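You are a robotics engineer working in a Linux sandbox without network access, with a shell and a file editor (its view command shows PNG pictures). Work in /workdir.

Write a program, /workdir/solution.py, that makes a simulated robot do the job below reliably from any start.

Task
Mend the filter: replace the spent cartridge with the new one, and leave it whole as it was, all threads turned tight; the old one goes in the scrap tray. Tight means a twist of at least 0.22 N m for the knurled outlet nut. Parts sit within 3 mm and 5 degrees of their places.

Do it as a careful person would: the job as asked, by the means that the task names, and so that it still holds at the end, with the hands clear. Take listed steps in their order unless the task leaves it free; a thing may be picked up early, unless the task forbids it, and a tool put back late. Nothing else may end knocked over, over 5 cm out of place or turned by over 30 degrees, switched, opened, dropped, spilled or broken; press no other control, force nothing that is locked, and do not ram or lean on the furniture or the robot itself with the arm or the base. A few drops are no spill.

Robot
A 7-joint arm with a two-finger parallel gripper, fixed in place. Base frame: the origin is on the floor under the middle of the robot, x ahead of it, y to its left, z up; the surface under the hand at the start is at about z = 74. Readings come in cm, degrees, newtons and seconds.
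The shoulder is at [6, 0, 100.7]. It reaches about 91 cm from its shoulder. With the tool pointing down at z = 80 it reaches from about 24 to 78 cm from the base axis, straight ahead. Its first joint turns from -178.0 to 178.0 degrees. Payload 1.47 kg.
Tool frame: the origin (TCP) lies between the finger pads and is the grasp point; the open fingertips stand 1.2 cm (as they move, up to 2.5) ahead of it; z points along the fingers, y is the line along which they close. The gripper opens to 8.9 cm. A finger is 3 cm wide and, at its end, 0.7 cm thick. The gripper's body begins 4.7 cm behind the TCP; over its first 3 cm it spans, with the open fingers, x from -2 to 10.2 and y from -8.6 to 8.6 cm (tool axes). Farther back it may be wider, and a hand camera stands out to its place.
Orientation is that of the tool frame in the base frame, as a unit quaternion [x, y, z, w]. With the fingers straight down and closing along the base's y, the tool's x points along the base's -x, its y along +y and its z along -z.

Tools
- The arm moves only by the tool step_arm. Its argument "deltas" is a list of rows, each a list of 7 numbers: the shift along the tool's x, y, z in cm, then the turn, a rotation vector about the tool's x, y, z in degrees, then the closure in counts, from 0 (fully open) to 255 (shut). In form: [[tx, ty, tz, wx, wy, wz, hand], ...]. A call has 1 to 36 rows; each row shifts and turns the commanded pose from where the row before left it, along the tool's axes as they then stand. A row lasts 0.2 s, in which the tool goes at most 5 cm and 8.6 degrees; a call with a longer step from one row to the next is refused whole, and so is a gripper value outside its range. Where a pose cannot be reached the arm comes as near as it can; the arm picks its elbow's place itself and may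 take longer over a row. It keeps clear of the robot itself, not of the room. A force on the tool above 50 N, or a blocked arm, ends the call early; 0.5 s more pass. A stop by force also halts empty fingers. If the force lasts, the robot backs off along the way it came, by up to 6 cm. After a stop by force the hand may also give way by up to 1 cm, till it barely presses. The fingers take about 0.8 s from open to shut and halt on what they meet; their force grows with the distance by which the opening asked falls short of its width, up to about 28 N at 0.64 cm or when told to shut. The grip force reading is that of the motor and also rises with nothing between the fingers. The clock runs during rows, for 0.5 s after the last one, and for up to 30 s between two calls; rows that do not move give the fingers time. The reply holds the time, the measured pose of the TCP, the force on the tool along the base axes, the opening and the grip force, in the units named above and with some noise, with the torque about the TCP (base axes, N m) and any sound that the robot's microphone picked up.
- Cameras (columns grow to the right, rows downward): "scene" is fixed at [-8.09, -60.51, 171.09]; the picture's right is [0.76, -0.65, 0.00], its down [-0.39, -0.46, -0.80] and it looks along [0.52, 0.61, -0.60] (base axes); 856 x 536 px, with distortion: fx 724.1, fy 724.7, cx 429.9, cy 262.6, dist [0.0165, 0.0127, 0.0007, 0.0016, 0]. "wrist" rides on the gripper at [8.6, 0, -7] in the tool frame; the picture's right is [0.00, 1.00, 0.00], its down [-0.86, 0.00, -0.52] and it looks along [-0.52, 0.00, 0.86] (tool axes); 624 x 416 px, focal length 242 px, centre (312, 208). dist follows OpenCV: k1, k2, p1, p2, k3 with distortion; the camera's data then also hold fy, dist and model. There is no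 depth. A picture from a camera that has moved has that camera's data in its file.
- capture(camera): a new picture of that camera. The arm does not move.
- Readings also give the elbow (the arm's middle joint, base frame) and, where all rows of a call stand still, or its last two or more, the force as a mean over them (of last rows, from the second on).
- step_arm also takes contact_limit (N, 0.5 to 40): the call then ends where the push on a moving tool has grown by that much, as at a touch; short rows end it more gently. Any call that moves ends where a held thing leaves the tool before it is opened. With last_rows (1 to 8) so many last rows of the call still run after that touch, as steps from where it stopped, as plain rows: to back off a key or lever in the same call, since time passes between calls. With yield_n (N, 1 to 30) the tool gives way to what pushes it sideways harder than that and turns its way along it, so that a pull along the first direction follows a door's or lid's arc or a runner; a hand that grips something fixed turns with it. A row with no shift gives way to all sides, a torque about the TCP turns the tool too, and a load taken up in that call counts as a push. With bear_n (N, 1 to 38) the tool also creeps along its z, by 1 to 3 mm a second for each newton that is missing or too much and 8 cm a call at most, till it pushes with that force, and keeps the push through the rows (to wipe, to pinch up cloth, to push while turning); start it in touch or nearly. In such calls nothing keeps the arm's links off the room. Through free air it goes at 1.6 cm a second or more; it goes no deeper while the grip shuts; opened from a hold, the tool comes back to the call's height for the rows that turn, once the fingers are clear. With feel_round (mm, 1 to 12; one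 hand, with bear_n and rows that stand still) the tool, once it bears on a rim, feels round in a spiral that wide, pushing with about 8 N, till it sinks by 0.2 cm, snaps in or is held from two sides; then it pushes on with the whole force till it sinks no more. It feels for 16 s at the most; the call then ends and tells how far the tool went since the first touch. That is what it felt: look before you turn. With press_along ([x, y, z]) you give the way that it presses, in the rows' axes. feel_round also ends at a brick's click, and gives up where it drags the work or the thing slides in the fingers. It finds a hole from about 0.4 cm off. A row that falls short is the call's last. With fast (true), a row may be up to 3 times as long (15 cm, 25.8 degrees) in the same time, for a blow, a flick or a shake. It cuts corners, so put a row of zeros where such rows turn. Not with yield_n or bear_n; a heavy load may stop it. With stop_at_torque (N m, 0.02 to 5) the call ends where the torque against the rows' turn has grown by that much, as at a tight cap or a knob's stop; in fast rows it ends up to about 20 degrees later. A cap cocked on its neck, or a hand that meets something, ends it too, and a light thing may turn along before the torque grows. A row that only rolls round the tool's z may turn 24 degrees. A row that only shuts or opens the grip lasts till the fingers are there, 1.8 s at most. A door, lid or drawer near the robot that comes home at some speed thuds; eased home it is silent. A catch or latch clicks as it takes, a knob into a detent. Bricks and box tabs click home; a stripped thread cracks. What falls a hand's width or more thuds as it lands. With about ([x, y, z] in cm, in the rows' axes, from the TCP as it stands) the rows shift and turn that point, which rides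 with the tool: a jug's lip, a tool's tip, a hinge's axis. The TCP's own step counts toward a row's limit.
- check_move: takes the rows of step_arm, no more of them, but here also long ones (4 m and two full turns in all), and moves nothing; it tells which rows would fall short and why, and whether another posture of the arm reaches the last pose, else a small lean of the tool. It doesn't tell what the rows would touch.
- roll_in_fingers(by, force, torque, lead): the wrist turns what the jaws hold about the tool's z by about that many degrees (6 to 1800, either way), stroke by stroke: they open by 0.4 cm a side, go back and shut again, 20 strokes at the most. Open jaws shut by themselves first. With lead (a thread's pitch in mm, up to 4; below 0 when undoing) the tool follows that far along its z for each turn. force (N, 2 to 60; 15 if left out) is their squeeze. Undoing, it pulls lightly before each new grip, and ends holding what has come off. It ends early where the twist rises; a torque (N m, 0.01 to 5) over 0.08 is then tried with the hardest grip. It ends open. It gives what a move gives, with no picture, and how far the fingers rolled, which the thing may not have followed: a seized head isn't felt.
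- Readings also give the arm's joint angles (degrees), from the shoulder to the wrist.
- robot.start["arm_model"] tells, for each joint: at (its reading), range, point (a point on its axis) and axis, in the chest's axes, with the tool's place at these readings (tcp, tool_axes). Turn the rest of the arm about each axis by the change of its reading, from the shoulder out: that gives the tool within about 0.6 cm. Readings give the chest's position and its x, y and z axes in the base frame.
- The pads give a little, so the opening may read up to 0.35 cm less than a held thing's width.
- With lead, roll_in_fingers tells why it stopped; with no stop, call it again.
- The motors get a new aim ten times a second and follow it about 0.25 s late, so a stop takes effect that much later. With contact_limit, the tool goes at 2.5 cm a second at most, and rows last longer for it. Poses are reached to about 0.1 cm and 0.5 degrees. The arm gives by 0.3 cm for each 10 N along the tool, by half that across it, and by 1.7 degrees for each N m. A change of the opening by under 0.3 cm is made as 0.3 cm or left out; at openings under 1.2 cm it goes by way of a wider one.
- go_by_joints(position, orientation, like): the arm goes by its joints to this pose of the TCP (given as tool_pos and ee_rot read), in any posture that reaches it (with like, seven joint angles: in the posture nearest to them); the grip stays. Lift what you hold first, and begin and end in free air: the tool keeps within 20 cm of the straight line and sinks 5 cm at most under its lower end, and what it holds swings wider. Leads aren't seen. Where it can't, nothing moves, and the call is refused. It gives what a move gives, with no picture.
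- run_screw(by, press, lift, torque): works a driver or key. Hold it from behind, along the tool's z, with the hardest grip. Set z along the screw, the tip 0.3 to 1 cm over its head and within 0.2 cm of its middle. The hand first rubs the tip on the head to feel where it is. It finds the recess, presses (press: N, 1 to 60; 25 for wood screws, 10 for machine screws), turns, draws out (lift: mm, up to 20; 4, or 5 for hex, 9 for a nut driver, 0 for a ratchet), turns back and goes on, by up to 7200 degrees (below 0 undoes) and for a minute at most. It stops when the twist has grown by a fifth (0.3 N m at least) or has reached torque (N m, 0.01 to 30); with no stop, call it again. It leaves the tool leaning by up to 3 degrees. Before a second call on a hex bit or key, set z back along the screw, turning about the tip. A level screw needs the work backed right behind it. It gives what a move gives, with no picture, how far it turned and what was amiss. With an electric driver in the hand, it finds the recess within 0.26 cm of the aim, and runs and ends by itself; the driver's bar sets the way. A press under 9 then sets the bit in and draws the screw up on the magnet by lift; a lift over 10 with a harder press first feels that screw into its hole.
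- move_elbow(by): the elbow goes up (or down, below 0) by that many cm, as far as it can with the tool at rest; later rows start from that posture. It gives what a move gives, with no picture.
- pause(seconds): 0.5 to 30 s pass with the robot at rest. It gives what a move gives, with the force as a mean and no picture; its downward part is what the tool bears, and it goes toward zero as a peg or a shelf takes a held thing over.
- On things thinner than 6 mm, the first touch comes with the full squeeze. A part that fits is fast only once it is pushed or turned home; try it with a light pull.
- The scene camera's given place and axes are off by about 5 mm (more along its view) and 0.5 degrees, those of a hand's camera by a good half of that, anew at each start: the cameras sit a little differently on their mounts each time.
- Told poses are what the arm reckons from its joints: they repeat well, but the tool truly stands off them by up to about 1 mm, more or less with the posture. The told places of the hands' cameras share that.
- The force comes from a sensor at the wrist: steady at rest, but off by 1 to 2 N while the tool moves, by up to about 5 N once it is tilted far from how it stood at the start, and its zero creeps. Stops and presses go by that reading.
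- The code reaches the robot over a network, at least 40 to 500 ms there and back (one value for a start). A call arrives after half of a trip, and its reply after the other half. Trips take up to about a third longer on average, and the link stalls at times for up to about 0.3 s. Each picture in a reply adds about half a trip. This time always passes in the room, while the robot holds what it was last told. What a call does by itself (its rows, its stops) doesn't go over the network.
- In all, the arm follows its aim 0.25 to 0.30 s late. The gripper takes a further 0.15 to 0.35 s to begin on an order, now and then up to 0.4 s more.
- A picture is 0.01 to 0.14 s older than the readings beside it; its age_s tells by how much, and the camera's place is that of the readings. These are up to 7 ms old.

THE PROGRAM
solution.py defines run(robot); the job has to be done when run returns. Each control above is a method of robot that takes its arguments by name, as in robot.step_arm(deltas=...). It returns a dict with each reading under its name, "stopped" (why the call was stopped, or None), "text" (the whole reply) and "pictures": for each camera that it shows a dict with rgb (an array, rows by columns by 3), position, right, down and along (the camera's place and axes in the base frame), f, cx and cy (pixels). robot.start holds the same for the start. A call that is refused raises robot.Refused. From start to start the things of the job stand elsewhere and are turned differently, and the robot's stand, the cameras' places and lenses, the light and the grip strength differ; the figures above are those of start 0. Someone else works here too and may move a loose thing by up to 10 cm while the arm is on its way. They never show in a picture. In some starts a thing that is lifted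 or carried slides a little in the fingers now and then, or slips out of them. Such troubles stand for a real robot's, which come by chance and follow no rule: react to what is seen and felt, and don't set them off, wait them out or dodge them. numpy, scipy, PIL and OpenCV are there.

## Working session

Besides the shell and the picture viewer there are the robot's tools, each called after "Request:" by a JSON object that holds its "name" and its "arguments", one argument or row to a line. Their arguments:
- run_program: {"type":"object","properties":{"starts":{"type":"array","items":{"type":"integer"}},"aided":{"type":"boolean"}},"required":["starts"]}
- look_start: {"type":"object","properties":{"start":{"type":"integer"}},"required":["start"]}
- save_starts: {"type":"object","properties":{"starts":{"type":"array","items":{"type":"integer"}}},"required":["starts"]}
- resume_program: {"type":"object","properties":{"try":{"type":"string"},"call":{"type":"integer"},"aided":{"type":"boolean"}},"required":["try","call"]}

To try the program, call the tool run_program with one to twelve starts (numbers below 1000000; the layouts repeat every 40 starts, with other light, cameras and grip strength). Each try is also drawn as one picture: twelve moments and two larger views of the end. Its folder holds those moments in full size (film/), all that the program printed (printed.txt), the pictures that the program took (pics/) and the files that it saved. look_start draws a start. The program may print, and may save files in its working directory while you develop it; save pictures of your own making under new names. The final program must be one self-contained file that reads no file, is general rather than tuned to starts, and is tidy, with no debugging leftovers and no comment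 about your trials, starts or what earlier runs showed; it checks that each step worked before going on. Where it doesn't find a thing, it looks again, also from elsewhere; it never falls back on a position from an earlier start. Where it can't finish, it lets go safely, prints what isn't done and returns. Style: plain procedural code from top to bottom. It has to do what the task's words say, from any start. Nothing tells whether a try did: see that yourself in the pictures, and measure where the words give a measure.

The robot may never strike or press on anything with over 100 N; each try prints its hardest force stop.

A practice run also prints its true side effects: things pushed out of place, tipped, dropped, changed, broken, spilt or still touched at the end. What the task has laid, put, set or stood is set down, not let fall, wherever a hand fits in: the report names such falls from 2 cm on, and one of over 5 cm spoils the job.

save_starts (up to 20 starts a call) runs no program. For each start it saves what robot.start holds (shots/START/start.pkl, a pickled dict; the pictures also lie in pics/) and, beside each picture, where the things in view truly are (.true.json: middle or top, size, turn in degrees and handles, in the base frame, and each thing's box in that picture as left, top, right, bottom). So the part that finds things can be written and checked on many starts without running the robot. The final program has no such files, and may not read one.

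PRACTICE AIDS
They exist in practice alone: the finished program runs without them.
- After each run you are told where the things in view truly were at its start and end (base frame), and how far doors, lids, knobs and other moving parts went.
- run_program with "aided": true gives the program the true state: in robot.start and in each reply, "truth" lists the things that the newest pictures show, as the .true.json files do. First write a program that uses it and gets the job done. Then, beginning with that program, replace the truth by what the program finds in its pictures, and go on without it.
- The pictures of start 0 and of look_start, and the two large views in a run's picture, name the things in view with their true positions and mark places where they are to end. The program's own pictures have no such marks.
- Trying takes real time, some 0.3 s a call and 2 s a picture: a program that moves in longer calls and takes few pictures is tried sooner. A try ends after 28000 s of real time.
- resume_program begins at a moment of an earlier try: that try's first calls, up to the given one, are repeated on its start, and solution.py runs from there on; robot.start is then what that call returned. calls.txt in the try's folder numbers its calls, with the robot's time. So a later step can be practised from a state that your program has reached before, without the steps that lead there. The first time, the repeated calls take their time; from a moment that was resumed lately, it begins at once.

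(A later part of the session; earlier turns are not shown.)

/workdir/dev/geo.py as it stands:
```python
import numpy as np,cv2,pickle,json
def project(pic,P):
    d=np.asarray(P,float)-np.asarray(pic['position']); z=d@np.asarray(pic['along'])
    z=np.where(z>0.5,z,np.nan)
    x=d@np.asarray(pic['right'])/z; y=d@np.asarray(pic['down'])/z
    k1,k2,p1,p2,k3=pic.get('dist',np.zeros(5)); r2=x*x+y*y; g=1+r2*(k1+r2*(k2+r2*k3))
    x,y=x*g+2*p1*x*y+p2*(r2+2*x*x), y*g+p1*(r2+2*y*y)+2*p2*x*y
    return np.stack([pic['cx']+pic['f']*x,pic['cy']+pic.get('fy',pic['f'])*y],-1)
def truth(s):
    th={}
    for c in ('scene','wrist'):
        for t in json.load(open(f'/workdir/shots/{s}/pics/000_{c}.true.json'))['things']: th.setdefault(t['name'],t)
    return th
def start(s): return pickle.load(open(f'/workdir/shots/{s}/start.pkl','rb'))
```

```bash
cd /workdir && cat src/b_vision.py src/d_plan.py
```

```text
# ---------------------------------------------------------------- pictures

def prepare(picture, shift=0.0):
    """A picture with its colours taken against the green table's, its edges and its camera."""
    rgb = cv2.GaussianBlur(picture["rgb"].astype(np.float32), (0, 0), 0.7)
    red, green, blue = np.moveaxis(np.log(rgb + 8), 2, 0)
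    tone = np.dstack([red - green, blue - green, green])
    table = (red + blue - 2 * green < -0.2) & (red < green - 0.05) & (blue < green - 0.02) & (green > 4.2)
    if not table.any():
        table[:] = True
    tone -= np.median(tone[table], axis=0)
    dx, dy = cv2.Sobel(rgb, -1, 1, 0) / 8, cv2.Sobel(rgb, -1, 0, 1) / 8
    edges = np.dstack([(dx * dx - dy * dy).mean(2), (2 * dx * dy).mean(2)])
    patches = cv2.connectedComponents((tone[..., 2] < -0.9).astype(np.uint8))[1]
    hand = np.isin(patches, patches[-len(rgb) // 8:]) & (patches > 0)
    hand[-len(rgb) // 20:] = True
    return SimpleNamespace(
        hand=cv2.dilate(hand.astype(np.uint8), np.ones((5, 5))) > 0,
        rgb=rgb, tone=tone, edges=cv2.GaussianBlur(edges, (0, 0), 0.8),
        table=(np.linalg.norm(tone[..., :2], axis=2) < 0.1) & (tone[..., 2] > -0.9),
        eye=np.array(picture["position"]) + shift,
        axes=np.array([picture["right"], picture["down"], picture["along"]]),
        focal=np.array([picture["f"], picture.get("fy", picture["f"])]),
        middle=np.array([picture["cx"], picture["cy"]]),
        dist=np.array(picture.get("dist", np.zeros(5)), float))


def project(view, points):
    """The pixels (column, row) of points."""
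    local = (points - view.eye) @ view.axes.T
    depth = np.maximum(local[..., 2], 0.01)
    x, y = np.clip(local[..., 0] / depth, -2, 2), np.clip(local[..., 1] / depth, -2, 2)
    if view.dist.any():
        k1, k2, p1, p2, k3 = view.dist
        r2 = x * x + y * y
        gain = 1 + r2 * (k1 + r2 * (k2 + r2 * k3))
        x, y = (x * gain + 2 * p1 * x * y + p2 * (r2 + 2 * x * x),
                y * gain + 2 * p2 * x * y + p1 * (r2 + 2 * y * y))
    return np.stack([x, y], -1) * view.focal + view.middle


def pick(image, pixels):
    """The image's values at pixels, zero outside it."""
    column, row = np.moveaxis(np.rint(pixels).astype(int), -1, 0)
    inside = (column >= 0) & (column < image.shape[1]) & (row >= 0) & (row < image.shape[0])
    values = image[row * inside, column * inside]
    values[~inside] = 0
    return values


def grid(middle, reach, step):
    """A level square grid of points round a middle, in rows."""
    ticks = np.arange(-round(reach / step), round(reach / step) + 1) * step
    return middle + np.stack([*np.meshgrid(ticks, ticks), np.zeros((len(ticks),) * 2)], -1)


def spokes(view, centres, axes, angles):
    """Unit vectors round each axis, from the camera's side on, and the camera's distance from it."""
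    to_eye = view.eye - centres + 1e-4
    front = to_eye - axes * np.sum(to_eye * axes, -1, keepdims=True)
    distance = np.linalg.norm(front, axis=-1, keepdims=True)
    front = (front / distance)[:, None]
    side = np.cross(axes[:, None], front)
    return np.cos(angles)[..., None] * front + np.sin(angles)[..., None] * side, distance


def outline(view, part, centres, axes, count):
    """Points on the part's edges for each pose, the steps between them and which of them show."""
    centre, axis = centres[:, None], axes[:, None]
    radial, distance = spokes(view, centres, axes, np.arange(count) * 2 * np.pi / count)
    eye_level = np.sum((view.eye - centre) * axis, -1)
    points, steps, shown = [], [], []
    circles = [(radius, height, np.sign(height), False) for radius, height in part.rims]
    for radius, low, high in part.walls:
        circles += [(radius, low, -(low < 0), True), (radius, high, 1, True)]
        graze = np.arccos(np.minimum(radius / distance, 1)) * np.repeat([1, -1], count // 4)
        heights = np.tile(np.linspace(low, high, count // 4 + 2)[1:-1], 2)
        points.append(centre + radius * spokes(view, centres, axes, graze)[0] + heights[:, None] * axis)
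        steps.append(np.broadcast_to(axis * (high - low) / (count // 4), points[-1].shape))
        shown.append(graze != 0)
    for radius, height, facing, walled in circles:
        points.append(centre + radius * radial + height * axis)
        steps.append(np.cross(axis, radial) * 2 * np.pi * radius / count)
        wall_shows = np.sum((view.eye - centre) * radial, -1) > radius
        shown.append((facing * (eye_level - height) > 0) | (wall_shows & walled))
    return np.concatenate(points, 1), np.concatenate(steps, 1), np.concatenate(shown, 1)


def trace(view, points, steps):
    """The pixels of edge points, the edges' normals there and the lengths they stand for."""
    pixels = project(view, points)
    run = (project(view, points + steps / 100) - pixels) * 100
    length = np.linalg.norm(run, axis=-1) + 1e-9
    return pixels, run[..., ::-1] * [1, -1] / length[..., None], length


def colour_map(view, part):
    """How well each pixel has the part's colour, from 0 to 1."""
    spread = 0.05 + 0.25 * np.linalg.norm(part.tone)
    hue = np.exp(-np.sum((view.tone[..., :2] - part.tone) ** 2, -1) / spread ** 2 / 2)
    return hue * (view.tone[..., 2] > part.light[0]) * (view.tone[..., 2] < part.light[1])


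def colour_match(view, colours, part, centres, axes):
    """For each pose, how well the part's faces that show have its colour."""
    radius, low, high = part.walls[0]
    centre, axis = centres[:, None], axes[:, None]
    radial = spokes(view, centres, axes, np.arange(12) * np.pi / 6)[0]
    faces = [(0.75 * radius, low, -axis, radius), (0.75 * radius, high, axis, radius)]
    faces += [(radius, low + share * (high - low), radial, 2 * (high - low) / 3) for share in (0.15, 0.5, 0.85)]
    total = weight = 1e-9
    for spoke, height, normal, area in faces:
        points = centre + spoke * radial + height * axis
        to_eye = view.eye - points
        seen = area * np.maximum(np.sum(to_eye * normal, -1), 0) / np.linalg.norm(to_eye, axis=-1)
        total = total + np.sum(seen * pick(colours, project(view, points)), -1)
        weight = weight + np.sum(seen, -1)
    return total / weight


def edge_match(view, part, centres, axes):
    """For each pose, how much of the part's outline runs along edges of the picture."""
    points, steps, shown = outline(view, part, centres, axes, 24)
    pixels, normals, length = trace(view, points, steps)
    nx, ny = normals[..., 0], normals[..., 1]
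    edges = pick(view.edges, pixels)
    strength = np.sqrt(np.maximum(edges[..., 0] * (nx * nx - ny * ny) + edges[..., 1] * 2 * nx * ny, 0))
    return np.sum(length * shown * strength / (strength + 4), -1) / np.sum(length * shown, -1)


def edge_offsets(view, pixels, normals):
    """How far along its normal each pixel is from the nearest clear edge, and if there is one."""
    ticks = np.arange(-4, 4.1, 0.5)
    line = pixels[:, None] + ticks[:, None] * normals[:, None]
    profile = np.stack([map_coordinates(view.rgb[..., c], [line[..., 1], line[..., 0]], order=1, mode="nearest")
                        for c in range(3)], -1)
    slope = np.sqrt(np.mean((profile[:, 2:] - profile[:, :-2]) ** 2, -1))
    before, here, after = slope[:, :-2], slope[:, 1:-1], slope[:, 2:]
    peaks = (here >= before) * (here > after) * (here > 1.8) * np.sqrt(here) * np.exp(-ticks[2:-2] ** 2 / 8)
    best = np.arange(len(pixels)), peaks.argmax(1)
    fraction = (after - before) / np.maximum(2 * here - before - after, 1e-6) / 4
    found = peaks[best] > 0
    return (ticks[2:-2][best[1]] + fraction[best]) * found, found


def refine(view, part, centre, axis, free):
    """Fit a pose to the picture's edges; free picks from shifts (0 to 2) and turns (3 to 5).

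    Gives the pose and the share of the outline that then lies on edges.
    """
    def moved(change, points):
        step = np.zeros(6)
        step[free] = change
        return centre + step[:3] + Rotation.from_rotvec(step[3:] / 3).apply(points - centre)

    def misses(change):
        across = np.sum((project(view, moved(change, points)) - pixels) * normals, -1) - offsets
        return np.concatenate([across * weight, change])

    for rounds_left in (4, 3, 2, 1, 0):
        points, steps, shown = outline(view, part, centre[None], axis[None], 64)
        points = points[shown]
        pixels, normals, length = trace(view, points, steps[shown])
        offsets, found = edge_offsets(view, pixels, normals)
        weight = found * np.sqrt(length / length.max())
        if rounds_left:
            change = least_squares(misses, np.zeros(len(free)), loss="cauchy", f_scale=0.5).x
            centre, tip = moved(change, np.array([centre, centre + axis]))
            axis = tip - centre
    return centre, axis, np.sum(length * found * np.exp(-offsets ** 2 / 2)) / np.sum(length)


def best_pose(view, colours, part, centres, axes, free):
    """The best of many poses of a part, refined: its centre, its axis and a score from 0 to 1."""
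    blocks = np.array_split(np.arange(len(centres)), len(centres) // 4000 + 1)
    colour = np.concatenate([colour_match(view, colours, part, centres[b], axes[b]) for b in blocks])
    keep = np.argsort(-colour)[:6000]
    centres, axes = centres[keep], axes[keep]
    rough = edge_match(view, part, centres, axes) * np.sqrt(colour[keep] + 0.05)
    fits = []
    for _ in range(3):
        i = rough.argmax()
        centre, axis, support = refine(view, part, centres[i], axes[i], free)
        hue = colour_match(view, colours, part, centre[None], axis[None])[0]
        fits.append(SimpleNamespace(centre=centre, axis=axis, support=support, hue=hue,
                                    score=support * min(1, 0.2 + 1.6 * hue)))
        rough[(np.linalg.norm(centres - centres[i], axis=1) < 0.5) & (axes @ axes[i] > 0.95)] = -1
    return max(fits, key=lambda fit: fit.score)


def see_upright(view, part, centre, reach, rise=0.0):
    """The part upright near a place; with rise, its height may differ by that much too."""
    step = 1.2 * (np.linalg.norm(view.eye - centre - UP * part.height / 2)) / view.focal[0]
    sight = (view.eye - centre) / (view.eye - centre)[2]
    lifts = np.arange(-round(rise / step / 4), round(rise / step / 4) + 1) * step * 4
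    centres = np.concatenate([grid(centre + sight * lift, reach, step).reshape(-1, 3) for lift in lifts])
    colours = np.ones(view.table.shape) if part is HOUSING else colour_map(view, part)
    return best_pose(view, colours, part, centres, np.tile(UP, (len(centres), 1)), [0, 1, 2] if rise else [0, 1])


def filter_mask(view):
    """The pixels that the filter's column covers."""
    mask = np.zeros(view.table.shape, np.uint8)
    for radius, top in ((2.6, stack_top()), (0.8, ROD_TIP)):
        ends = [at_height(bench.rod, z) + radius * COMPASS for z in (TABLE + 3, top)]
        cv2.fillConvexPoly(mask, cv2.convexHull(project(view, np.concatenate(ends)).astype(np.int32)), 1)
    return mask > 0


def see_loose(view, part, around, reach, ruled_out=()):
    """The part near a place on the table, standing or lying; None if nothing has its colour."""
    around = at_height(around, floor_at(around) + 2)
    pixel = np.linalg.norm(view.eye - around) / view.focal[0]
    colours = colour_map(view, part) * ~view.hand * ~filter_mask(view)
    spots = grid(around, reach, 1.3 * pixel).reshape(-1, 3)
    spots = spots[pick(cv2.blur(colours, (int(2.5 / pixel),) * 2), project(view, spots)) > 0.15]
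    spots = spots[on_table(spots)]
    for point in ruled_out:
        spots = spots[apart(spots, point) > 2.5]
    if not len(spots):
        return None

    def round_about(image, points, radius):
        return pick(image, project(view, points[..., None, :] + radius * COMPASS)).mean(-1)

    size = np.hypot(part.radius, part.height / 2)
    promise = round_about(colours, spots, 0.6 * part.radius) + round_about(colours, spots, 0.2)
    promise *= 0.3 + round_about(view.table * (1 - colours), spots, size + 1.2)
    spots = spots[np.argsort(-promise)[:3000]]
    sight = (view.eye - spots) / (view.eye - spots)[:, 2:]
    turns = np.arange(0, 360 if part is NUT else 180, np.degrees(2 * pixel / size))
    fits = []
    for axes, height in (([UP], part.height / 2), ([level(turn) for turn in turns], part.radius)):
        centres = np.repeat(spots + sight * (height - 2), len(axes), 0)
        fit = best_pose(view, colours, part, centres, np.tile(axes, (len(spots), 1)), [0, 1, 5])
        fit.score *= min(1, 1.3 - round_about(colours, fit.centre, size + 0.8))
        fit.alone = round_about(view.table, fit.centre, size + 1.2)
        fits.append(fit)
    return max(fits, key=lambda fit: fit.score)


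def patches_of(mask, least):
    """The connected patches of a mask that have so many pixels, as masks, the largest first."""
    _, labels, stats, _ = cv2.connectedComponentsWithStats(mask.astype(np.uint8))
    order = 1 + np.argsort(-stats[1:, cv2.CC_STAT_AREA])
    return [labels == i for i in order if stats[i, cv2.CC_STAT_AREA] >= least]


def see_plates(view):
    """Blue patches of the base plate's size with table all round, as (score, middle)."""
    step = 0.4
    points = grid(at_height(SHOULDER, PLATE_TOP), 90, step)
    pixels = project(view, points)
    tone, table = pick(view.tone, pixels), pick(view.table, pixels)
    blue = (tone[..., 1] > 0.22) & (tone[..., 1] - tone[..., 0] > 0.3) & (apart(points, SHOULDER) < 85)
    found = []
    for patch in patches_of(cv2.morphologyEx(blue.astype(np.uint8), cv2.MORPH_CLOSE, np.ones((5, 5))), 100):
        core = cv2.morphologyEx(patch.astype(np.uint8), cv2.MORPH_OPEN, np.ones((3, 3))) > 0
        border = (cv2.dilate(patch.astype(np.uint8), np.ones((15, 15))) > 0) & ~patch
        size = np.exp(-np.log(patch.sum() * step ** 2 / 90) ** 2)
        if core.any():
            found.append((size * table[border].mean(), points[core].mean(0)))
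    return [entry for entry in found if entry[0] > 0.1]


def see_tray(view, around):
    """The middle, heading and seen area of the red tray near a place, or None."""
    step = 0.25
    points = grid(at_height(around, TABLE + 2.2), 50, step)
    tone = pick(view.tone, project(view, points))
    red = (tone[..., 0] > 0.4) & (tone[..., 1] > -0.15)
    for patch in patches_of(red, 60 / step ** 2):
        middle, sides, angle = cv2.minAreaRect(points[patch][:, :2].astype(np.float32))
        if 12.5 < max(sides) < 17.5 and 9.5 < min(sides) < 14.5:
            return SimpleNamespace(middle=at_height(middle, TRAY_FLOOR), heading=angle + 90 * (sides[1] > sides[0]))
    return None


def see_back(view):
    """Points along the foot of what stands behind the filter: the leaflet or the wall."""
    depths = np.arange(-5, 55, 0.5)
    feet = []
    for aside in np.arange(-45, 45.1, 1.5):
        line = at_height(bench.rod, TABLE) + aside * bench.left + depths[:, None] * bench.ahead
        tone = pick(view.tone, project(view, line))
        pale = (np.linalg.norm(tone[:, :2] - NEW.tone, axis=1) < 0.09) & (tone[:, 2] > -0.7)
        pale &= apart(line, bench.rod) > 7
        printed = np.linalg.norm(tone[:, :2], axis=1) > 0.1
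        starts = [i for i in range(len(depths) - 18) if pale[i:i + 3].all() and printed[i:i + 18].mean() > 0.85]
        if starts:
            feet.append(line[starts[0]])
    return np.array(feet).reshape(-1, 3)


# ---------------------------------------------------------------- what stands where

def on_table(points):
    """Which points are within reach and not behind the leaflet's foot."""
    free = (apart(points, SHOULDER) < 88) & ((points - bench.rod) @ bench.ahead > -46)
    for foot in bench.back:
        offset = points - foot
        free &= (np.abs(offset @ bench.left) > 1.6) | (offset @ bench.ahead < 0)
    return free


def within(point, rectangle, half_length, half_width):
    offset = point - rectangle.middle
    return (abs(offset @ level(rectangle.heading)) < half_length
            and abs(offset @ level(rectangle.heading + 90)) < half_width)


def floor_at(point):
    """The height of what a loose part rests on at a place."""
    if bench.tray and within(point, bench.tray, 7.0, 5.5):
        return TRAY_FLOOR
    return PLATE_TOP if apart(point, bench.rod) < 6.0 else TABLE


def stack_top():
    """The height of the filter's column without its rod."""
    return max([NEW.seat] + [part.seat + part.height for part in PARTS if part.on_rod])


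# ---------------------------------------------------------------- room for the hand

def surface(part, centre, axis):
    """Points all over a part."""
    across = np.cross(axis, [0.36, 0.48, 0.8])
    across /= np.linalg.norm(across)
    rim = COMPASS[:, :2] @ [across, np.cross(axis, across)] * part.radius
    heights = np.linspace(-part.height / 2, part.height / 2, int(part.height / 1.5) + 2)
    return np.concatenate([centre + height * axis + rim for height in heights])


def obstacles(but):
    """Points on all that stands on the table, but for one part."""
    points = [at_height(bench.rod, z) + COMPASS * (3.6 if z < TABLE + 3 else 2.8 if z < stack_top() else 0.6)
              for z in np.arange(TABLE + 1, ROD_TIP + 1.5, 1.0)]
    points += [bench.back + z * (UP + 0.55 * bench.ahead) for z in range(0, 28, 2)]
    points += [surface(part, part.centre, part.axis) for part in PARTS
               if part is not but and part.centre is not None and not part.on_rod]
    along, across = 7.0 * level(bench.tray.heading), 5.5 * level(bench.tray.heading + 90)
    edge = np.linspace(-1, 1, 13)[:, None]
    for side in (-1, 1):
        for z in (1.0, 2.6):
            points += [bench.tray.middle + z * UP + edge * along + side * across,
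                       bench.tray.middle + z * UP + edge * across + side * along]
    return np.concatenate(points)


def room(poses, gap, points):
    """The least distance between the hand, at any of these poses, and the points."""
    tip, half = fingertips(gap), gap / 2
    boxes = np.array([[-1.5, 1.5, half, half + 1.1, tip - 1.8, tip],  # x, |y| and z in the tool frame
                      [-1.5, 1.5, half, half + 2.0, -1.5, tip - 1.8],
                      [-1.5, 1.5, half - 1.0, half + 4.0, -4.7, -1.5],
                      [-2.0, 2.5, 0.0, 7.5, -7.7, -4.7],
                      [2.5, 10.6, 0.0, 3.0, -11.0, -5.5],
                      [-6.0, 5.0, 0.0, 5.5, -34.0, -9.0]])
    least = np.inf
    for one in poses:
        local = (points - one.point) @ one.turn
        local[:, 1] = np.abs(local[:, 1])
        outside = np.maximum(boxes[:, None, 0::2] - local, local - boxes[:, None, 1::2])
        least = min(least, np.linalg.norm(np.maximum(outside, 0), axis=2).min())
    return least


def opening(part):
    return 2 * part.radius + 1.6


def grasp_pose(part, centre, axis, heading, lean):
    """The tool's pose for holding a part across its diameter, the fingers just off what it rests on."""
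    sin, cos = abs(np.sin(np.radians(lean))), np.cos(np.radians(lean))
    fingers = 2.4 * cos + 1.5 * sin + 0.25
    if abs(axis[2]) < 0.5:
        point = centre + (axis * 2.9 if part is HOUSING else 0)
        return pose(at_height(point, centre[2] - part.radius + max(fingers, part.radius + 0.3)), heading, lean)
    foot = centre - UP * part.height / 2
    height = {"housing": 8.0 + 0.7 * (lean < 30), "new cartridge": 3.2, "spent cartridge": 3.2}.get(part.name, 0)
    return pose(foot + UP * max(height, fingers) - 0.7 * lean / LEAN * level(heading), heading, lean)


def working_lean(part):
    return 0 if part is NUT else LEAN


def grasp_choices(part):
    """Headings, leans and the leans at which to let go, the best first.

    A part that lies or stands on its head is turned by a quarter on the way.
    """
    out = outward(part.centre)
    if part.axis[2] > 0.5:
        choices = [(out + turn, working_lean(part), working_lean(part)) for turn in (0, 20, -20, 40, -40, 60, -60)]
        return choices + [(out + turn * side, lean, lean) for turn in range(0, 151, 15) for side in (1, -1)
                          for lean in (25, 0, LEAN)]
    if part.axis[2] < -0.5:
        return [(out + turn * side, lean, -30) for lean in (55, 40) for turn in range(0, 91, 15) for side in (1, -1)]
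    most = 75 if part is HOUSING else 57
    choices = []
    for top in (part.axis, -part.axis)[:1 + part.two_way]:
        for forward in (1, -1):
            turn = (heading_of(top * forward) - out + 180) % 360 - 180
            for lean in (-30, -15, 0, 20, 40, 55):
                final = np.clip(lean + 90 * forward, -30, most)
                short = abs(lean + 90 * forward - final)
                if abs(turn) < 150 and short <= (15 if part.height > 2.25 else 35):
                    choices.append((short + abs(turn) / 10, out + turn, lean, final))
                if abs(turn) < 150 and lean >= 0:
                    choices.append((100 + lean + abs(turn) / 10, out + turn, lean, None))
    return [choice[1:] for choice in sorted(choices, key=lambda choice: choice[0])]


def plan_grasp(part):
    """The way down to a loose part and the lean at which to let it go (None: it stays lying)."""
    points = obstacles(part)
    for margin, gap in ((0.7, opening(part)), (0.1, opening(part) - 0.7)):
        for heading, lean, final in grasp_choices(part):
            grasp = grasp_pose(part, part.centre, part.axis, heading, lean)
            high = raised(grasp, travel_height(part))
            low = [pose(high.point, outward(high.point), 30), shifted(grasp, 8 * UP)]
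            for path in ([high], low):
                poses = [p for a, b in zip(path, path[1:] + [grasp]) for p in way(a, b, 1.5)]
                if room(poses, gap, points) > margin and reachable(path + [grasp]):
                    return SimpleNamespace(path=path, grasp=grasp, gap=gap, final=final)
    raise Mishap(f"there is no room to grasp the {part.name}")


def work_poses(but):
    """The hand's poses at the filter, the tray and the loose parts, which are to stay free."""
    places = [(NEW, at_height(bench.rod, NEW.seat + 1.8)), (SPENT, bench.tray.middle + 1.8 * UP)]
    places += [(part, part.centre) for part in PARTS
               if part is not but and part.centre is not None and not part.on_rod]
    return [grasp_pose(part, centre, UP, outward(centre), LEAN) for part, centre in places]


def free_spot(part, lean, lying=False):
    """The nearest place where a part can be set down clear of all else."""
    spots = grid(at_height(bench.rod, TABLE), 40, 2).reshape(-1, 3)
    reach = apart(spots, SHOULDER)
    spots = spots[(reach > 43) & (reach < (53 if lying or lean < 0 else 66)) & on_table(spots + 8 * bench.ahead)]
    spots = spots[on_table(spots - 12 * bench.ahead)]
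    points, others = obstacles(part), work_poses(part)
    standing = np.concatenate([points[points[:, 2] < TABLE + 4], np.reshape(bench.taken, (-1, 3))])
    space = apart(spots[:, None], standing).min(1)
    cost = apart(spots, bench.rod) + 3 * np.maximum(0, (12 if part is HOUSING or lying else 9) - space)
    for spot in spots[np.argsort(cost)][space[np.argsort(cost)] > 5]:
        centre = spot + UP * part.height / 2
        poses = [grasp_pose(part, centre, UP, outward(spot), one) for one in (lean, working_lean(part))]
        poses = [shifted(one, UP * z) for one in poses for z in (0, 3, 6)]
        if room(poses, opening(part), points) > 2 and room(others, 6, surface(part, centre, UP)) > 2.5:
            return spot
    raise Stuck(f"there is no room on the table for the {part.name}")
```

```bash
cd /workdir && cat src/e_find.py src/g_run.py
```

```text
# ---------------------------------------------------------------- finding things

def seat_centre(part):
    return at_height(bench.rod, part.seat + part.height / 2)


def set_rod(point):
    bench.rod = at_height(point, ROD_TIP)
    bench.ahead, bench.left = level(outward(point)), level(outward(point) + 90)


def filter_guesses():
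    """Places where the filter may stand: from the first pictures, then from a look round."""
    found = [entry for picture in arm.robot.start["pictures"].values() for entry in see_plates(prepare(picture))]
    yield from (middle for _, middle in sorted(found, key=lambda entry: -entry[0]))
    first = outward(tool_point())
    for turn in (0, 40, -40):
        set_rod(at_height(SHOULDER, 0) + 60 * level(first + turn))
        go_home()
        found = see_plates(photo()) + see_plates(photo("scene"))
        yield from (middle for _, middle in sorted(found, key=lambda entry: -entry[0]))


def find_filter():
    """Find the filter's axis by its nut, and what stands behind it."""
    for guess in filter_guesses():
        set_rod(guess)
        go_home()
        view = look_from(guess, TABLE + 38)
        nut = see_upright(view, NUT, seat_centre(NUT), 5)
        if nut.score > 0.6:
            set_rod(nut.centre)
            bench.back = see_back(view)
            return
    raise Stuck("the filter was not found")


def calibrate():
    """Find the nut's axis from two opposite sides, and from that the hand camera's true place."""
    view = look_from(bench.rod, travel_height(None) + 11.1)
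    above, turn = see_upright(view, NUT, seat_centre(NUT), 1, 0.8), tool_turn()
    sides = []
    for side in (90, -90):
        go(pose(at_height(above.centre, travel_height(None)), outward(bench.rod), 0))
        go(pose(arm.aim.point, outward(bench.rod) + side, 0))
        sides.append(see_upright(photo(), NUT, at_height(above.centre, seat_centre(NUT)[2]), 1.2))
    if above.score < 0.6 or min(side.score for side in sides) < 0.4:
        raise Mishap("the nut was not seen clearly")
    set_rod((sides[0].centre + sides[1].centre) / 2)
    arm.camera_error = arm.camera_error + turn.T @ (seat_centre(NUT) - above.centre)


def survey():
    """Pictures of the table from one place after another."""
    straighten()
    set_gap(8.9)
    for back, aside in ((14, 0), (14, 22), (14, -22), (30, 0), (0, 14), (0, -14), (4, 40), (4, -40)):
        yield look_from(bench.rod - back * bench.ahead + aside * bench.left, TABLE + 40, 38)
    yield photo("scene")


def find_tray():
    """Find the tray: where it last was, or else anywhere."""
    if bench.tray:
        tray = see_tray(look_from(bench.tray.middle - 13 * level(outward(bench.tray.middle)), TABLE + 33), bench.rod)
        if tray:
            bench.tray = tray
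            return
    for view in [photo("scene")] if arm.held else survey():
        tray = see_tray(view, bench.rod)
        if tray:
            bench.tray = tray
            return
    raise Mishap("the scrap tray was not found")


def see_on_rod(view, part):
    """The part on the rod, in its seat or stuck above it, or None."""
    for lift, rise_by in ((0.2, 0.6), (1.6, 1.0)):
        fit = see_upright(view, part, seat_centre(part) + lift * UP, 0.4, rise_by)
        if fit.score > 0.55 and apart(fit.centre, bench.rod) < 0.4 and -0.6 < fit.centre[2] - seat_centre(part)[2]:
            return fit
    return None


def closed_end_match(view, centre, axis):
    """How clearly the housing's hole shows at that end of its axis."""
    end = describe("hole", 0.57, 0.02, 0, (0, 0), (0, 0), rims=[])
    if abs(axis[2]) > 0.5:
        return max(edge_match(view, end, grid(centre + 5.0 * axis, 0.1, 0.05).reshape(-1, 3), np.tile(UP, (25, 1))))
    across = np.cross(axis, UP)
    line = centre + np.arange(4.3, 5.6, 0.1)[:, None, None] * axis + np.array([-1.2, -0.3, 0, 0.3, 1.2])[:, None] * across
    light = pick(view.tone, project(view, line))[..., 2]
    return np.max(light[:, [0, 4]].min(1) - light[:, 1:4].mean(1))


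def look_closely(part, place, reach):
    """Look for a loose part from over a place; notes its pose and gives True if it is there."""
    others = [other.centre for other in PARTS if other is not part and other.centre is not None and not other.on_rod]
    for _ in range(3):
        view = look_from(place, travel_height(None) + 11.1)
        fit = see_loose(view, part, place, reach, others)
        if not fit or fit.score < 0.45:
            return False
        if apart(fit.centre, place) < 2.5:
            break
        place, reach = fit.centre, 3
    if fit.score < 0.6:
        return False
    if part is HOUSING:
        fit.axis = max(fit.axis, -fit.axis, key=lambda axis: closed_end_match(view, fit.centre, axis))
    if part is NUT and fit.axis[2] > 0.5:
        centre, axis, support = refine(view, NUT, fit.centre, -UP, [0, 1])
        if fit.support < min(support - 0.1, 0.75):
            fit.centre, fit.axis = centre, axis
    part.centre, part.axis, part.on_rod, part.level = fit.centre, fit.axis, False, fit.support > 0.8
    return True


def locate(part):
    """Find a part again: on the rod, near its last place or anywhere on the table."""
    straighten()
    set_gap(8.9)
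    if part.on_rod or (part.centre is not None and apart(part.centre, bench.rod) < 4):
        fit = see_on_rod(look_from(bench.rod, travel_height(None) + 11.1), part)
        if fit:
            part.centre, part.axis, part.on_rod = at_height(bench.rod, fit.centre[2]), UP, True
            return
    part.on_rod = False
    if part.centre is not None and look_closely(part, part.centre, 12):
        return
    others = [other.centre for other in PARTS if other is not part and other.centre is not None]
    doubtful = []
    for view in survey():
        fit = see_loose(view, part, bench.rod - 8 * bench.ahead, 48, others)
        if fit and fit.score * fit.alone > 0.5:
            if look_closely(part, fit.centre, 3):
                return
            others.append(fit.centre)
        elif fit:
            doubtful.append(fit)
    places = [fit.centre for fit in sorted(doubtful, key=lambda fit: -fit.score * (0.3 + fit.alone))[:4]]
    for place in places + list(bench.rod + 6 * COMPASS[::4]) + [bench.tray.middle]:
        if look_closely(part, place, 6):
            return
    part.centre = bench.rod
    raise Mishap(f"the {part.name} was not found")


# ---------------------------------------------------------------- the job

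def recover(mishap):
    """After a step that went wrong: set down what is held and get the hand clear."""
    print(f"{mishap}; looking again")
    for _ in range(3):
        try:
            if arm.held:
                rise()
                park(arm.aim.lean)
            set_gap(max(arm.reply["finger_gap"], 5.7))
            rise()
            return
        except Mishap as again:
            print(again)
    raise Stuck("the hand does not get clear")


def insist(step, *arguments):
    """Repeat a step till it reports that its work is done."""
    for _ in range(14):
        try:
            if step(*arguments) is not False:
                return
        except Mishap as mishap:
            recover(mishap)
    raise Stuck("a step keeps going wrong")


def take(part):
    """Take a part from where it was found; gives the lean at which to let it go."""
    if not part.on_rod:
        return pick_up(part)
    if part is NUT:
        unscrew_nut()
    else:
        draw_off(part)
    return working_lean(part)


def put_aside(part):
    """Get a part to stand on the table, out of the hand's way."""
    locate(part)
    if not part.on_rod and part.axis[2] > 0.5 and room(work_poses(part), 6, surface(part, part.centre, UP)) > 1:
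        return True
    park(take(part))
    return False


def put_in_tray(part):
    """Get a part into the scrap tray."""
    find_tray()
    locate(part)
    if not part.on_rod and within(part.centre, bench.tray, 5.2, 3.7):
        return True
    lean = take(part)
    if lean != LEAN:
        park(lean)
    else:
        find_tray()
        set_down(bench.tray.middle, outward(bench.tray.middle), LEAN)
    return False


def put_on_rod(part):
    """Get a part into its seat on the rod."""
    locate(part)
    if part.on_rod and part.centre[2] < seat_centre(part)[2] + 0.6:
        return True
    if part is NUT and part.on_rod:
        hand_round_nut()
        turn_nut_down()
        return False
    ready = part.on_rod or (part.axis[2] > 0.5 and part.level)
    lean = take(part)
    if not (ready and lean == working_lean(part) and centre_over_rod()):
        park(lean)
    elif part is NUT:
        screw_nut_on()
    else:
        thread_on(part)
    return False


def tighten():
    """Make sure that the nut is tight."""
    NUT.centre = seat_centre(NUT)
    twist = nut_twist()
    print(f"the nut bears a twist of {twist:.2f} N m")
    return bool(twist > 0.26)


def run(robot):
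    arm.robot, arm.reply, arm.held, arm.closure, arm.camera_error = robot, robot.start, None, 0, np.zeros(3)
    bench.tray, bench.back, bench.taken = None, np.zeros((0, 3)), []
    steps = [("find the filter", find_filter), ("find the tray", find_tray), ("find the nut's axis", calibrate),
             ("find the new cartridge", locate, NEW)]
    steps += [(f"take off the {part.name}", put_aside, part) for part in (NUT, HOUSING, PLEATED, MINERAL, MESH)]
    steps += [("put the spent cartridge in the tray", put_in_tray, SPENT)]
    steps += [(f"fit the {part.name}", put_on_rod, part) for part in (NEW, MESH, MINERAL, PLEATED, HOUSING, NUT)]
    steps += [("tighten the nut", tighten)]
    for part in PARTS:
        part.on_rod = part is not NEW
    try:
        while steps:
            insist(*steps[0][1:])
            print("done:", steps.pop(0)[0])
        go_home()
    except (Stuck, robot.Refused) as reason:
        print(f"stopped: {reason}; not done:", ", ".join(step[0] for step in steps))
```

```bash
cd /workdir && cat src/f_handle.py; cat dev/debug.py dev/build.sh dev/lg.sh
```

```text
# ---------------------------------------------------------------- handling parts

def close_on(part):
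    """Grip a part that stands between the fingers, and let the tool give way to its side push."""
    unloaded = force()
    set_gap(2 * part.radius - (0.5 if part is NUT else 0.33))
    if arm.reply["finger_force"] < 5 or abs(arm.reply["finger_gap"] - 2 * part.radius) > 0.45:
        raise Mishap(f"the fingers did not close on the {part.name} as they should")
    arm.held = part
    arm.offset = tool_turn().T @ (part.centre - tool_point())
    arm.offset[1] = 0
    arm.spindle = tool_turn().T @ part.axis
    for _ in range(3):
        push = at_height(force() - unloaded, 0)
        if np.linalg.norm(push) < 2.5:
            break
        move(shifted(arm.aim, np.clip(0.014 * push, -0.15, 0.15)))


def see_held():
    """Measure how the upright part sits in the fingers; gives the picture and how far it has slid."""
    part, view = arm.held, photo()
    expected = tool_point() + tool_turn() @ arm.offset
    fit = see_upright(view, part, expected, 0.6)
    free = see_upright(view, part, expected, 0.6, 0.5)
    if free.score < 0.6:
        free = see_upright(view, part, expected - 1.2 * UP, 1.4, 1.8)
    if abs(free.centre[2] - expected[2]) > 0.45 and free.score > fit.score:
        fit = free
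    if fit.score < 0.45:
        return view, np.inf
    arm.offset = tool_turn().T @ (fit.centre - tool_point())
    return view, np.linalg.norm(fit.centre - expected)


def foot_height():
    """The height of the held part's lowest point."""
    part, axis = arm.held, tool_turn() @ arm.spindle
    hang = abs(axis[2]) * part.height / 2 + np.hypot(axis[0], axis[1]) * part.radius
    return (tool_point() + tool_turn() @ arm.offset)[2] - hang


def lower_to(z, step, touch):
    """Lower the held part till its foot is at a height; True if nothing was touched."""
    return foot_height() <= z or move(shifted(arm.aim, UP * (z - foot_height())), step, touch)


def let_go():
    """Open the fingers where they are, note where the part is left and rise clear of it."""
    part, arm.held = arm.held, None
    part.centre, part.axis = tool_point() + tool_turn() @ arm.offset, tool_turn() @ arm.spindle
    set_gap(opening(part))
    move(shifted(arm.aim, 4 * UP), 1.0)


def pick_up(part):
    """Grasp a loose part and lift it; gives the lean at which to let it go."""
    plan = plan_grasp(part)
    set_gap(plan.gap)
    for stop in plan.path:
        go(stop)
    go(shifted(plan.grasp, (5 if part is HOUSING else 3.5) * UP))
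    fit = see_loose(photo(), part, part.centre, 1.5)
    if not fit or fit.score < 0.5 or abs(fit.axis @ part.axis) < 0.97:
        raise Mishap(f"the {part.name} is not where it was")
    part.centre, part.axis = fit.centre, fit.axis * np.sign(fit.axis @ part.axis)
    grasp = grasp_pose(part, part.centre, part.axis, plan.grasp.heading, plan.grasp.lean)
    go(raised(grasp, arm.aim.point[2]))
    if not move(grasp, 0.4, 5) and arm.aim.point[2] > grasp.point[2] + 0.6:
        raise Mishap(f"the fingers met something over the {part.name}")
    close_on(part)
    for stop in plan.path[::-1]:
        go(shifted(stop, at_height(grasp.point - plan.grasp.point, 0)), 2.0)
    return plan.final


def draw_off(part):
    """Grasp the top part on the rod and lift it off."""
    if part.centre[2] < seat_centre(part)[2] + 0.7:
        part.centre = seat_centre(part)
    grasp = grasp_pose(part, part.centre, UP, outward(bench.rod), LEAN)
    set_gap(opening(part))
    go(raised(grasp, travel_height(None)))
    if not move(grasp, 0.6, 5) and arm.aim.point[2] > grasp.point[2] + 0.4:
        raise Mishap(f"the fingers met something over the {part.name}")
    settle(grasp.point)
    close_on(part)
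    part.on_rod = False
    lift_clear()


def lift_clear():
    """Lift the held part till its foot is seen to be over the rod's end."""
    for _ in range(8):
        short = ROD_TIP + 1.3 - foot_height()
        if short > 0.3:
            unloaded = force()
            if not move(shifted(arm.aim, short * UP), 0.5, 12):
                move(shifted(arm.aim, np.clip(0.014 * (force() - unloaded), -0.15, 0.15)))
        elif see_held()[1] == np.inf:
            go(shifted(arm.aim, 3 * UP), 1.0)
            return
        elif foot_height() > ROD_TIP + 0.8:
            return
    raise Mishap(f"the {arm.held.name} does not come off the rod")


def set_down(spot, heading, lean):
    """Carry the held part over a spot, lower it till it touches and let it go."""
    goal = pose(at_height(spot, max(arm.aim.point[2], travel_height(arm.held))), heading, lean)
    goal = shifted(goal, -at_height(goal.turn @ arm.offset, 0))
    go(goal, 2.0)
    if (goal.turn @ arm.spindle)[2] > 0.99 and lean == working_lean(arm.held):
        see_held()
    floor = floor_at(spot)
    if not lower_to(floor + 4.0, 1.0, 5) or (not lower_to(floor + 0.8, 0.3, 4) and foot_height() > floor + 2.0):
        bench.taken.append(spot)
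        raise Mishap("something is in the way at the place")
    lower_to(floor - 1.0, 0.12, 3)
    let_go()


def park(lean):
    """Set the held part down on a free spot; with no lean it stays lying, its top turned outward."""
    part = arm.held
    spot = free_spot(part, arm.aim.lean if lean is None else lean, lean is None)
    heading = outward(spot)
    if lean is None:
        lean = np.degrees(np.arcsin(arm.spindle[2] * np.sign(arm.spindle[0])))
        heading += 0 if part.two_way or arm.spindle[0] > 0 else np.copysign(140, arm.aim.heading - heading)
    set_down(spot, heading, lean)


def centre_over_rod():
    """Bring the held part's hole over the rod's end. False if the part sits badly in the fingers."""
    part = arm.held
    goal = pose(at_height(bench.rod, arm.aim.point[2]), outward(bench.rod), working_lean(part))
    go(shifted(goal, -at_height(goal.turn @ arm.offset, 0)), 2.0)
    view, slid = see_held()
    if slid > 0.6:
        return False
    target = bench.rod
    if part is not NUT:
        end = see_upright(view, ROD_END, bench.rod, 0.25)
        if end.score > 0.75 and apart(end.centre, bench.rod) < 0.3:
            target = end.centre
    settle(target - tool_turn() @ arm.offset)
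    return True


def thread_on(part):
    """Lower the held part down the rod to its seat, giving way where it rubs or catches."""
    unloaded, start = force(), arm.aim.point
    catches = 0
    for z, step in ((ROD_TIP - 0.8, 0.12), (part.seat + 1.8, 0.3), (part.seat - 0.6, 0.1)):
        while not lower_to(z, step, 4) and foot_height() > part.seat + 0.3:
            catches += 1
            if catches > 14:
                raise Mishap(f"the {part.name} does not go down the rod")
            push = force() - unloaded
            aside = at_height(push, 0)
            move(shifted(arm.aim, UP * 0.25 * (push[2] > 2)))
            if np.linalg.norm(aside) > 1.2:
                move(shifted(arm.aim, aside / np.linalg.norm(aside) * 0.07))
            elif push[2] > 2:
                move(shifted(arm.aim, at_height(start + 0.04 * (catches + 2) * level(137 * catches) - arm.aim.point, 0)))
    let_go()
    part.on_rod = True


# ---------------------------------------------------------------- the nut

def hand_round_nut():
    """Set the open fingers round the nut on the rod, pointing straight down."""
    goal = pose(NUT.centre + 1.55 * UP, outward(bench.rod), 0)
    set_gap(opening(NUT))
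    go(raised(goal, travel_height(None)))
    if not move(goal, 0.4, 5):
        raise Mishap("the fingers met something over the nut")
    settle(goal.point)


def roll(**options):
    """Turn the nut stroke by stroke; gives why that stopped."""
    arm.reply = arm.robot.roll_in_fingers(**options)
    take_up_pose()
    return arm.reply["stopped"] or ""


def unscrew_nut():
    """Turn the nut off the rod and lift it clear."""
    hand_round_nut()
    for _ in range(6):
        if "come off" in roll(by=-1800, force=20, torque=0.8, lead=-1.5):
            break
    else:
        raise Mishap("the nut does not come off")
    NUT.centre = at_height(bench.rod, tool_point()[2] - 1.8)
    close_on(NUT)
    NUT.on_rod = False
    lift_clear()
    move(shifted(raised(arm.aim, TABLE + 23), -12 * bench.ahead), 2.0)
    go_home()


def screw_nut_on():
    """Set the held nut on the rod's end and turn it down."""
    if lower_to(ROD_TIP - 0.7, 0.1, 3):
        raise Mishap("the nut did not meet the rod")
    arm.held, NUT.on_rod, NUT.centre = None, True, bench.rod
    turn_nut_down()


def turn_nut_down():
    """Turn the nut that is between the fingers till its twist rises, and rise clear of it."""
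    for _ in range(3):
        if "twist" in roll(by=900, force=15, torque=TIGHT, lead=1.5):
            break
    set_gap(opening(NUT))
    rise()
    move(shifted(raised(arm.aim, TABLE + 23), -12 * bench.ahead))
    go_home()


def nut_twist():
    """Turn the seated nut on with a firm grip, up to the wanted twist; gives the twist that it bore."""
    hand_round_nut()
    set_gap(2.2)
    unloaded = arm.reply["moment"][2]
    send([[0, 0, 0, 0, 0, 1, arm.closure]] * 36, stop_at_torque=TIGHT)
    twist = arm.reply["moment"][2] - unloaded
    take_up_pose()
    set_gap(opening(NUT))
    rise()
    return twist




# ======== development only
import time as _time
np.set_printoptions(precision=2, suppress=True, linewidth=170)
_N={'knurled outlet nut':NUT,'filter housing':HOUSING,'pleated ring':PLEATED,'mineral ring':MINERAL,'mesh ring':MESH,'spent cartridge':SPENT,'new cartridge':NEW}
_log=open('log.txt','w'); _pics=[0]; _depth=[0]
def _s(x):
    if isinstance(x,SimpleNamespace):
        if hasattr(x,'name'): return x.name
        if hasattr(x,'rgb'): return 'view%s'%getattr(x,'n','')
        if hasattr(x,'score'): return 'fit%s ax%s s%.2f sup%.2f hue%.2f'%(x.centre,x.axis,x.score,x.support,x.hue)
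        if hasattr(x,'lean'): return 'pose%s h%.0f l%.0f'%(x.point,x.heading,x.lean)
        if hasattr(x,'grasp'): return 'plan %s path%d gap%.1f final%s'%(_s(x.grasp),len(x.path),x.gap,x.final)
        return str({k:_s(v) for k,v in vars(x).items()})
    if isinstance(x,(tuple,list)): return '('+', '.join(_s(v) for v in x[:4])+')'
    if isinstance(x,float): return '%.2f'%x
    return str(x)
def _w(t): _log.write('%7.1f '%arm.reply['t']+' '*_depth[0]+t+'\n'); _log.flush()
def _wrap(name,enter=False):
    f=globals()[name]
    def g(*a,**k):
        if enter: _w('> '+name+' '+' '.join(map(_s,a))); _depth[0]+=1
        try: r=f(*a,**k)
        except Exception as e:
            if not getattr(e,'_seen',0): _w('!! %s %r'%(name,e)); e._seen=1
            raise
        finally: _depth[0]-=enter
        if name=='photo': _pics[0]+=1; r.n=_pics[0]; _dump(r)
        elif name in('move','set_gap','roll','go_home'):
            p=arm.reply; _w('%s %s %s -> %s F%s M%.2f gap%.2f/%.0f J%s %s'%(name,' '.join(map(_s,a)),k or '',np.array(p['tool_pos']),np.array(p['force']),p['moment'][2],p['finger_gap'],p['finger_force'],np.round(p['joint angles']).astype(int),(p['stopped'] or '')[:150]+(' HEARD '+p['text'].split('heard')[1][:40].split('\n')[0] if 'heard' in p['text'] else '')))
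        elif not enter or r is not None: _w('%s %s -> %s'%(name,'' if enter else ' '.join(map(_s,a)),_s(r)))
        return r
    globals()[name]=g
import pickle as _pk
_last=[None]
_prep=prepare
def prepare(picture,shift=0.0):
    _last[0]=(picture,shift); return _prep(picture,shift)
def _dump(v):
    pic,shift=_last[0]; pic={k:x for k,x in pic.items()}; pic['rgb']=cv2.imencode('.png',pic['rgb'])[1]
    _pk.dump(dict(pic=pic,shift=shift,bench=dict(vars(bench)),parts={p.name:(p.centre,p.axis,p.on_rod) for p in PARTS}),open('v%03d.pkl'%v.n,'wb'))
for _n in 'move set_gap roll go_home photo see_upright see_loose see_tray closed_end_match plan_grasp free_spot reachable see_held nut_twist'.split(): _wrap(_n)
for _n in 'find_filter calibrate find_tray locate look_closely pick_up draw_off lift_clear set_down centre_over_rod thread_on unscrew_nut screw_nut_on turn_nut_down recover put_aside put_in_tray put_on_rod tighten'.split(): _wrap(_n,True)
#!/bin/bash
# build.sh [final]
cat /workdir/src/[a-z]_*.py > /workdir/solution.py
[ "$1" = final ] || cat /workdir/dev/debug.py >> /workdir/solution.py
python3 -m py_compile /workdir/solution.py && wc -l /workdir/solution.py
#!/bin/bash
# lg.sh run from to : compact log
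awk -v a=$2 -v b=$3 '$1>=a && $1<=b' /workdir/runs/$1/log.txt | sed 's/stopped in row \([0-9]*\): the force on the tool changed.*/STOP\1/; s/ax\[0. 0. 1.\] //; s/  */ /g; s/\[ /[/g; s/ \]/]/g' | cut -c1-${4:-170}
```

```bash
cd /workdir && sed -n '26,34p;326,345p' runs/011_start0/calls.txt | cut -c1-260; ls runs/011_start0 | head -20; cat dev/kin.py | head -60; cat dev/k2.py; cat runs/011_start0/printed.txt
```

```text
26 58.5 s step_arm
27 59.7 s step_arm
28 127.8 s roll_in_fingers
29 192.2 s roll_in_fingers
30 253.4 s roll_in_fingers
31 255.2 s step_arm
32 256.5 s step_arm
33 256.9 s capture
34 259.7 s step_arm
326 884.5 s step_arm
327 888.0 s step_arm
328 890.4 s step_arm
329 890.8 s capture
330 892.5 s step_arm
331 897.5 s step_arm
332 962.5 s roll_in_fingers
333 1027.7 s roll_in_fingers
334 1067.0 s roll_in_fingers
335 1068.8 s step_arm
336 1070.3 s step_arm
337 1072.4 s step_arm
338 1074.2 s go_by_joints
339 1076.5 s step_arm
340 1078.8 s step_arm
341 1079.2 s capture
342 1082.2 s step_arm
343 1084.7 s step_arm
344 1087.4 s step_arm
345 1089.7 s step_arm
calls.txt
film
film.png
log.txt
pics
printed.txt
solution.py
v001.pkl
v002.pkl
v003.pkl
v004.pkl
v005.pkl
v006.pkl
v007.pkl
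v008.pkl
v009.pkl
v010.pkl
v011.pkl
v012.pkl
v013.pkl
import numpy as np
from scipy.spatial.transform import Rotation as Rot
from scipy.optimize import least_squares
from geo import start
from lib0 import frame
d=start(0); M=d['arm_model']; CH=np.array(d['chest position'])
def fk(q):
    R=np.eye(3); t=np.zeros(3); pts=[];ax=[]
    for a,at,p,w in zip(q,M['at'],M['point'],M['axis']):
        p=np.array(p); w=np.array(w)/np.linalg.norm(w)
        pts.append(R@p+t+CH); ax.append(R@w)
        Q=Rot.from_rotvec(w*np.radians(a-at)).as_matrix()
        t=t+R@(p-Q@p); R=R@Q
    return R@np.array(M['tcp'])+t+CH, R@np.array(M['tool_axes']).T, np.array(pts), np.array(ax)
def ik(p,R,q0):
    def f(q):
        P,Q,_,_=fk(q); return np.r_[P-p,Rot.from_matrix(Q@R.T).as_rotvec()*30,0.001*(q-q0)]
    r=least_squares(f,q0,bounds=np.array(M['range']).T); return r.x,np.linalg.norm(r.fun[:6])
if __name__=='__main__':
    print(fk(np.zeros(7)))
    for tilt in (30,40,51):
      for r in (40,45,50,55,60,65,70,80):
        for z in (76.5,90,102):
            q,e=ik(np.array([6+r,0,z]),frame(0,tilt),np.array([0,20,0,120,0,-20,0.]))
            print(tilt,r,z,np.round(q[[1,3,5]]),round(e,2),np.round(fk(q)[2][[3,5]][:,[0,2]]).ravel(),end=' | ')
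        print()
from kin import *
SH=np.array([6,0,100.7])
def swing(q):
    _,_,pts,_=fk(q); W=pts[5]; E=pts[3]; u=(W-SH)/np.linalg.norm(W-SH); up=np.array([0,0,1.])-u*u[2]; up/=np.linalg.norm(up); e=E-SH
    return np.degrees(np.arctan2(e@np.cross(up,u),e@up))
def iks(p,R,psi,q0):
    def f(q):
        P,Q,_,_=fk(q); return np.r_[P-p,Rot.from_matrix(Q@R.T).as_rotvec()*30,0.2*(swing(q)-psi)]
    r=least_squares(f,q0,bounds=np.array(M['range']).T); return r.x,np.linalg.norm(r.fun)
def sv(q):
    P,Q,pts,ax=fk(q); J=np.r_[np.cross(ax,P-pts).T/30,ax.T]; return np.linalg.svd(J)[1][-1]
if __name__=='__main__':
  for psi in (0,20,35,50):
    q,e=iks(np.array([58,0,102.]),frame(0,30),psi,np.array([70,25,-70,135,-40,30,40.])); print('psi',psi,'home',np.round(q),round(e,2))
    for r,z,t in ((48,77,47),(48,94,47),(48,99,47),(60,82,47),(60,94,47),(60,99,47),(68,99,47),(76,77,47),(62,91,0),(68,94,0),(48,77,0),(48,77,-30),(48,83,75),(46,103,38)):
        qq=q
        for s in (0.3,0.6,1): qq,e=iks(np.array([58+(r+6-58)*s,0,102+(z-102)*s]),frame(0,30+(t-30)*s),psi,qq)
        print('   ',(r,z,t),np.round(qq).astype(int),'e%.1f sv %.3f'%(e,sv(qq)),end='\n' )
done: find the filter
done: find the tray
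done: find the nut's axis
done: find the new cartridge
done: take off the outlet nut
done: take off the housing
done: take off the pleated ring
done: take off the mineral ring
done: take off the mesh ring
done: put the spent cartridge in the tray
done: fit the new cartridge
done: fit the mesh ring
done: fit the mineral ring
done: fit the pleated ring
done: fit the housing
done: fit the outlet nut
the nut bears a twist of -0.38 N m
the nut bears a twist of -0.25 N m
the nut bears a twist of -0.19 N m
the nut bears a twist of -0.20 N m
the nut bears a twist of -0.06 N m
the nut bears a twist of 0.19 N m
the nut bears a twist of 0.00 N m
the nut bears a twist of 0.30 N m
done: tighten the nut
```

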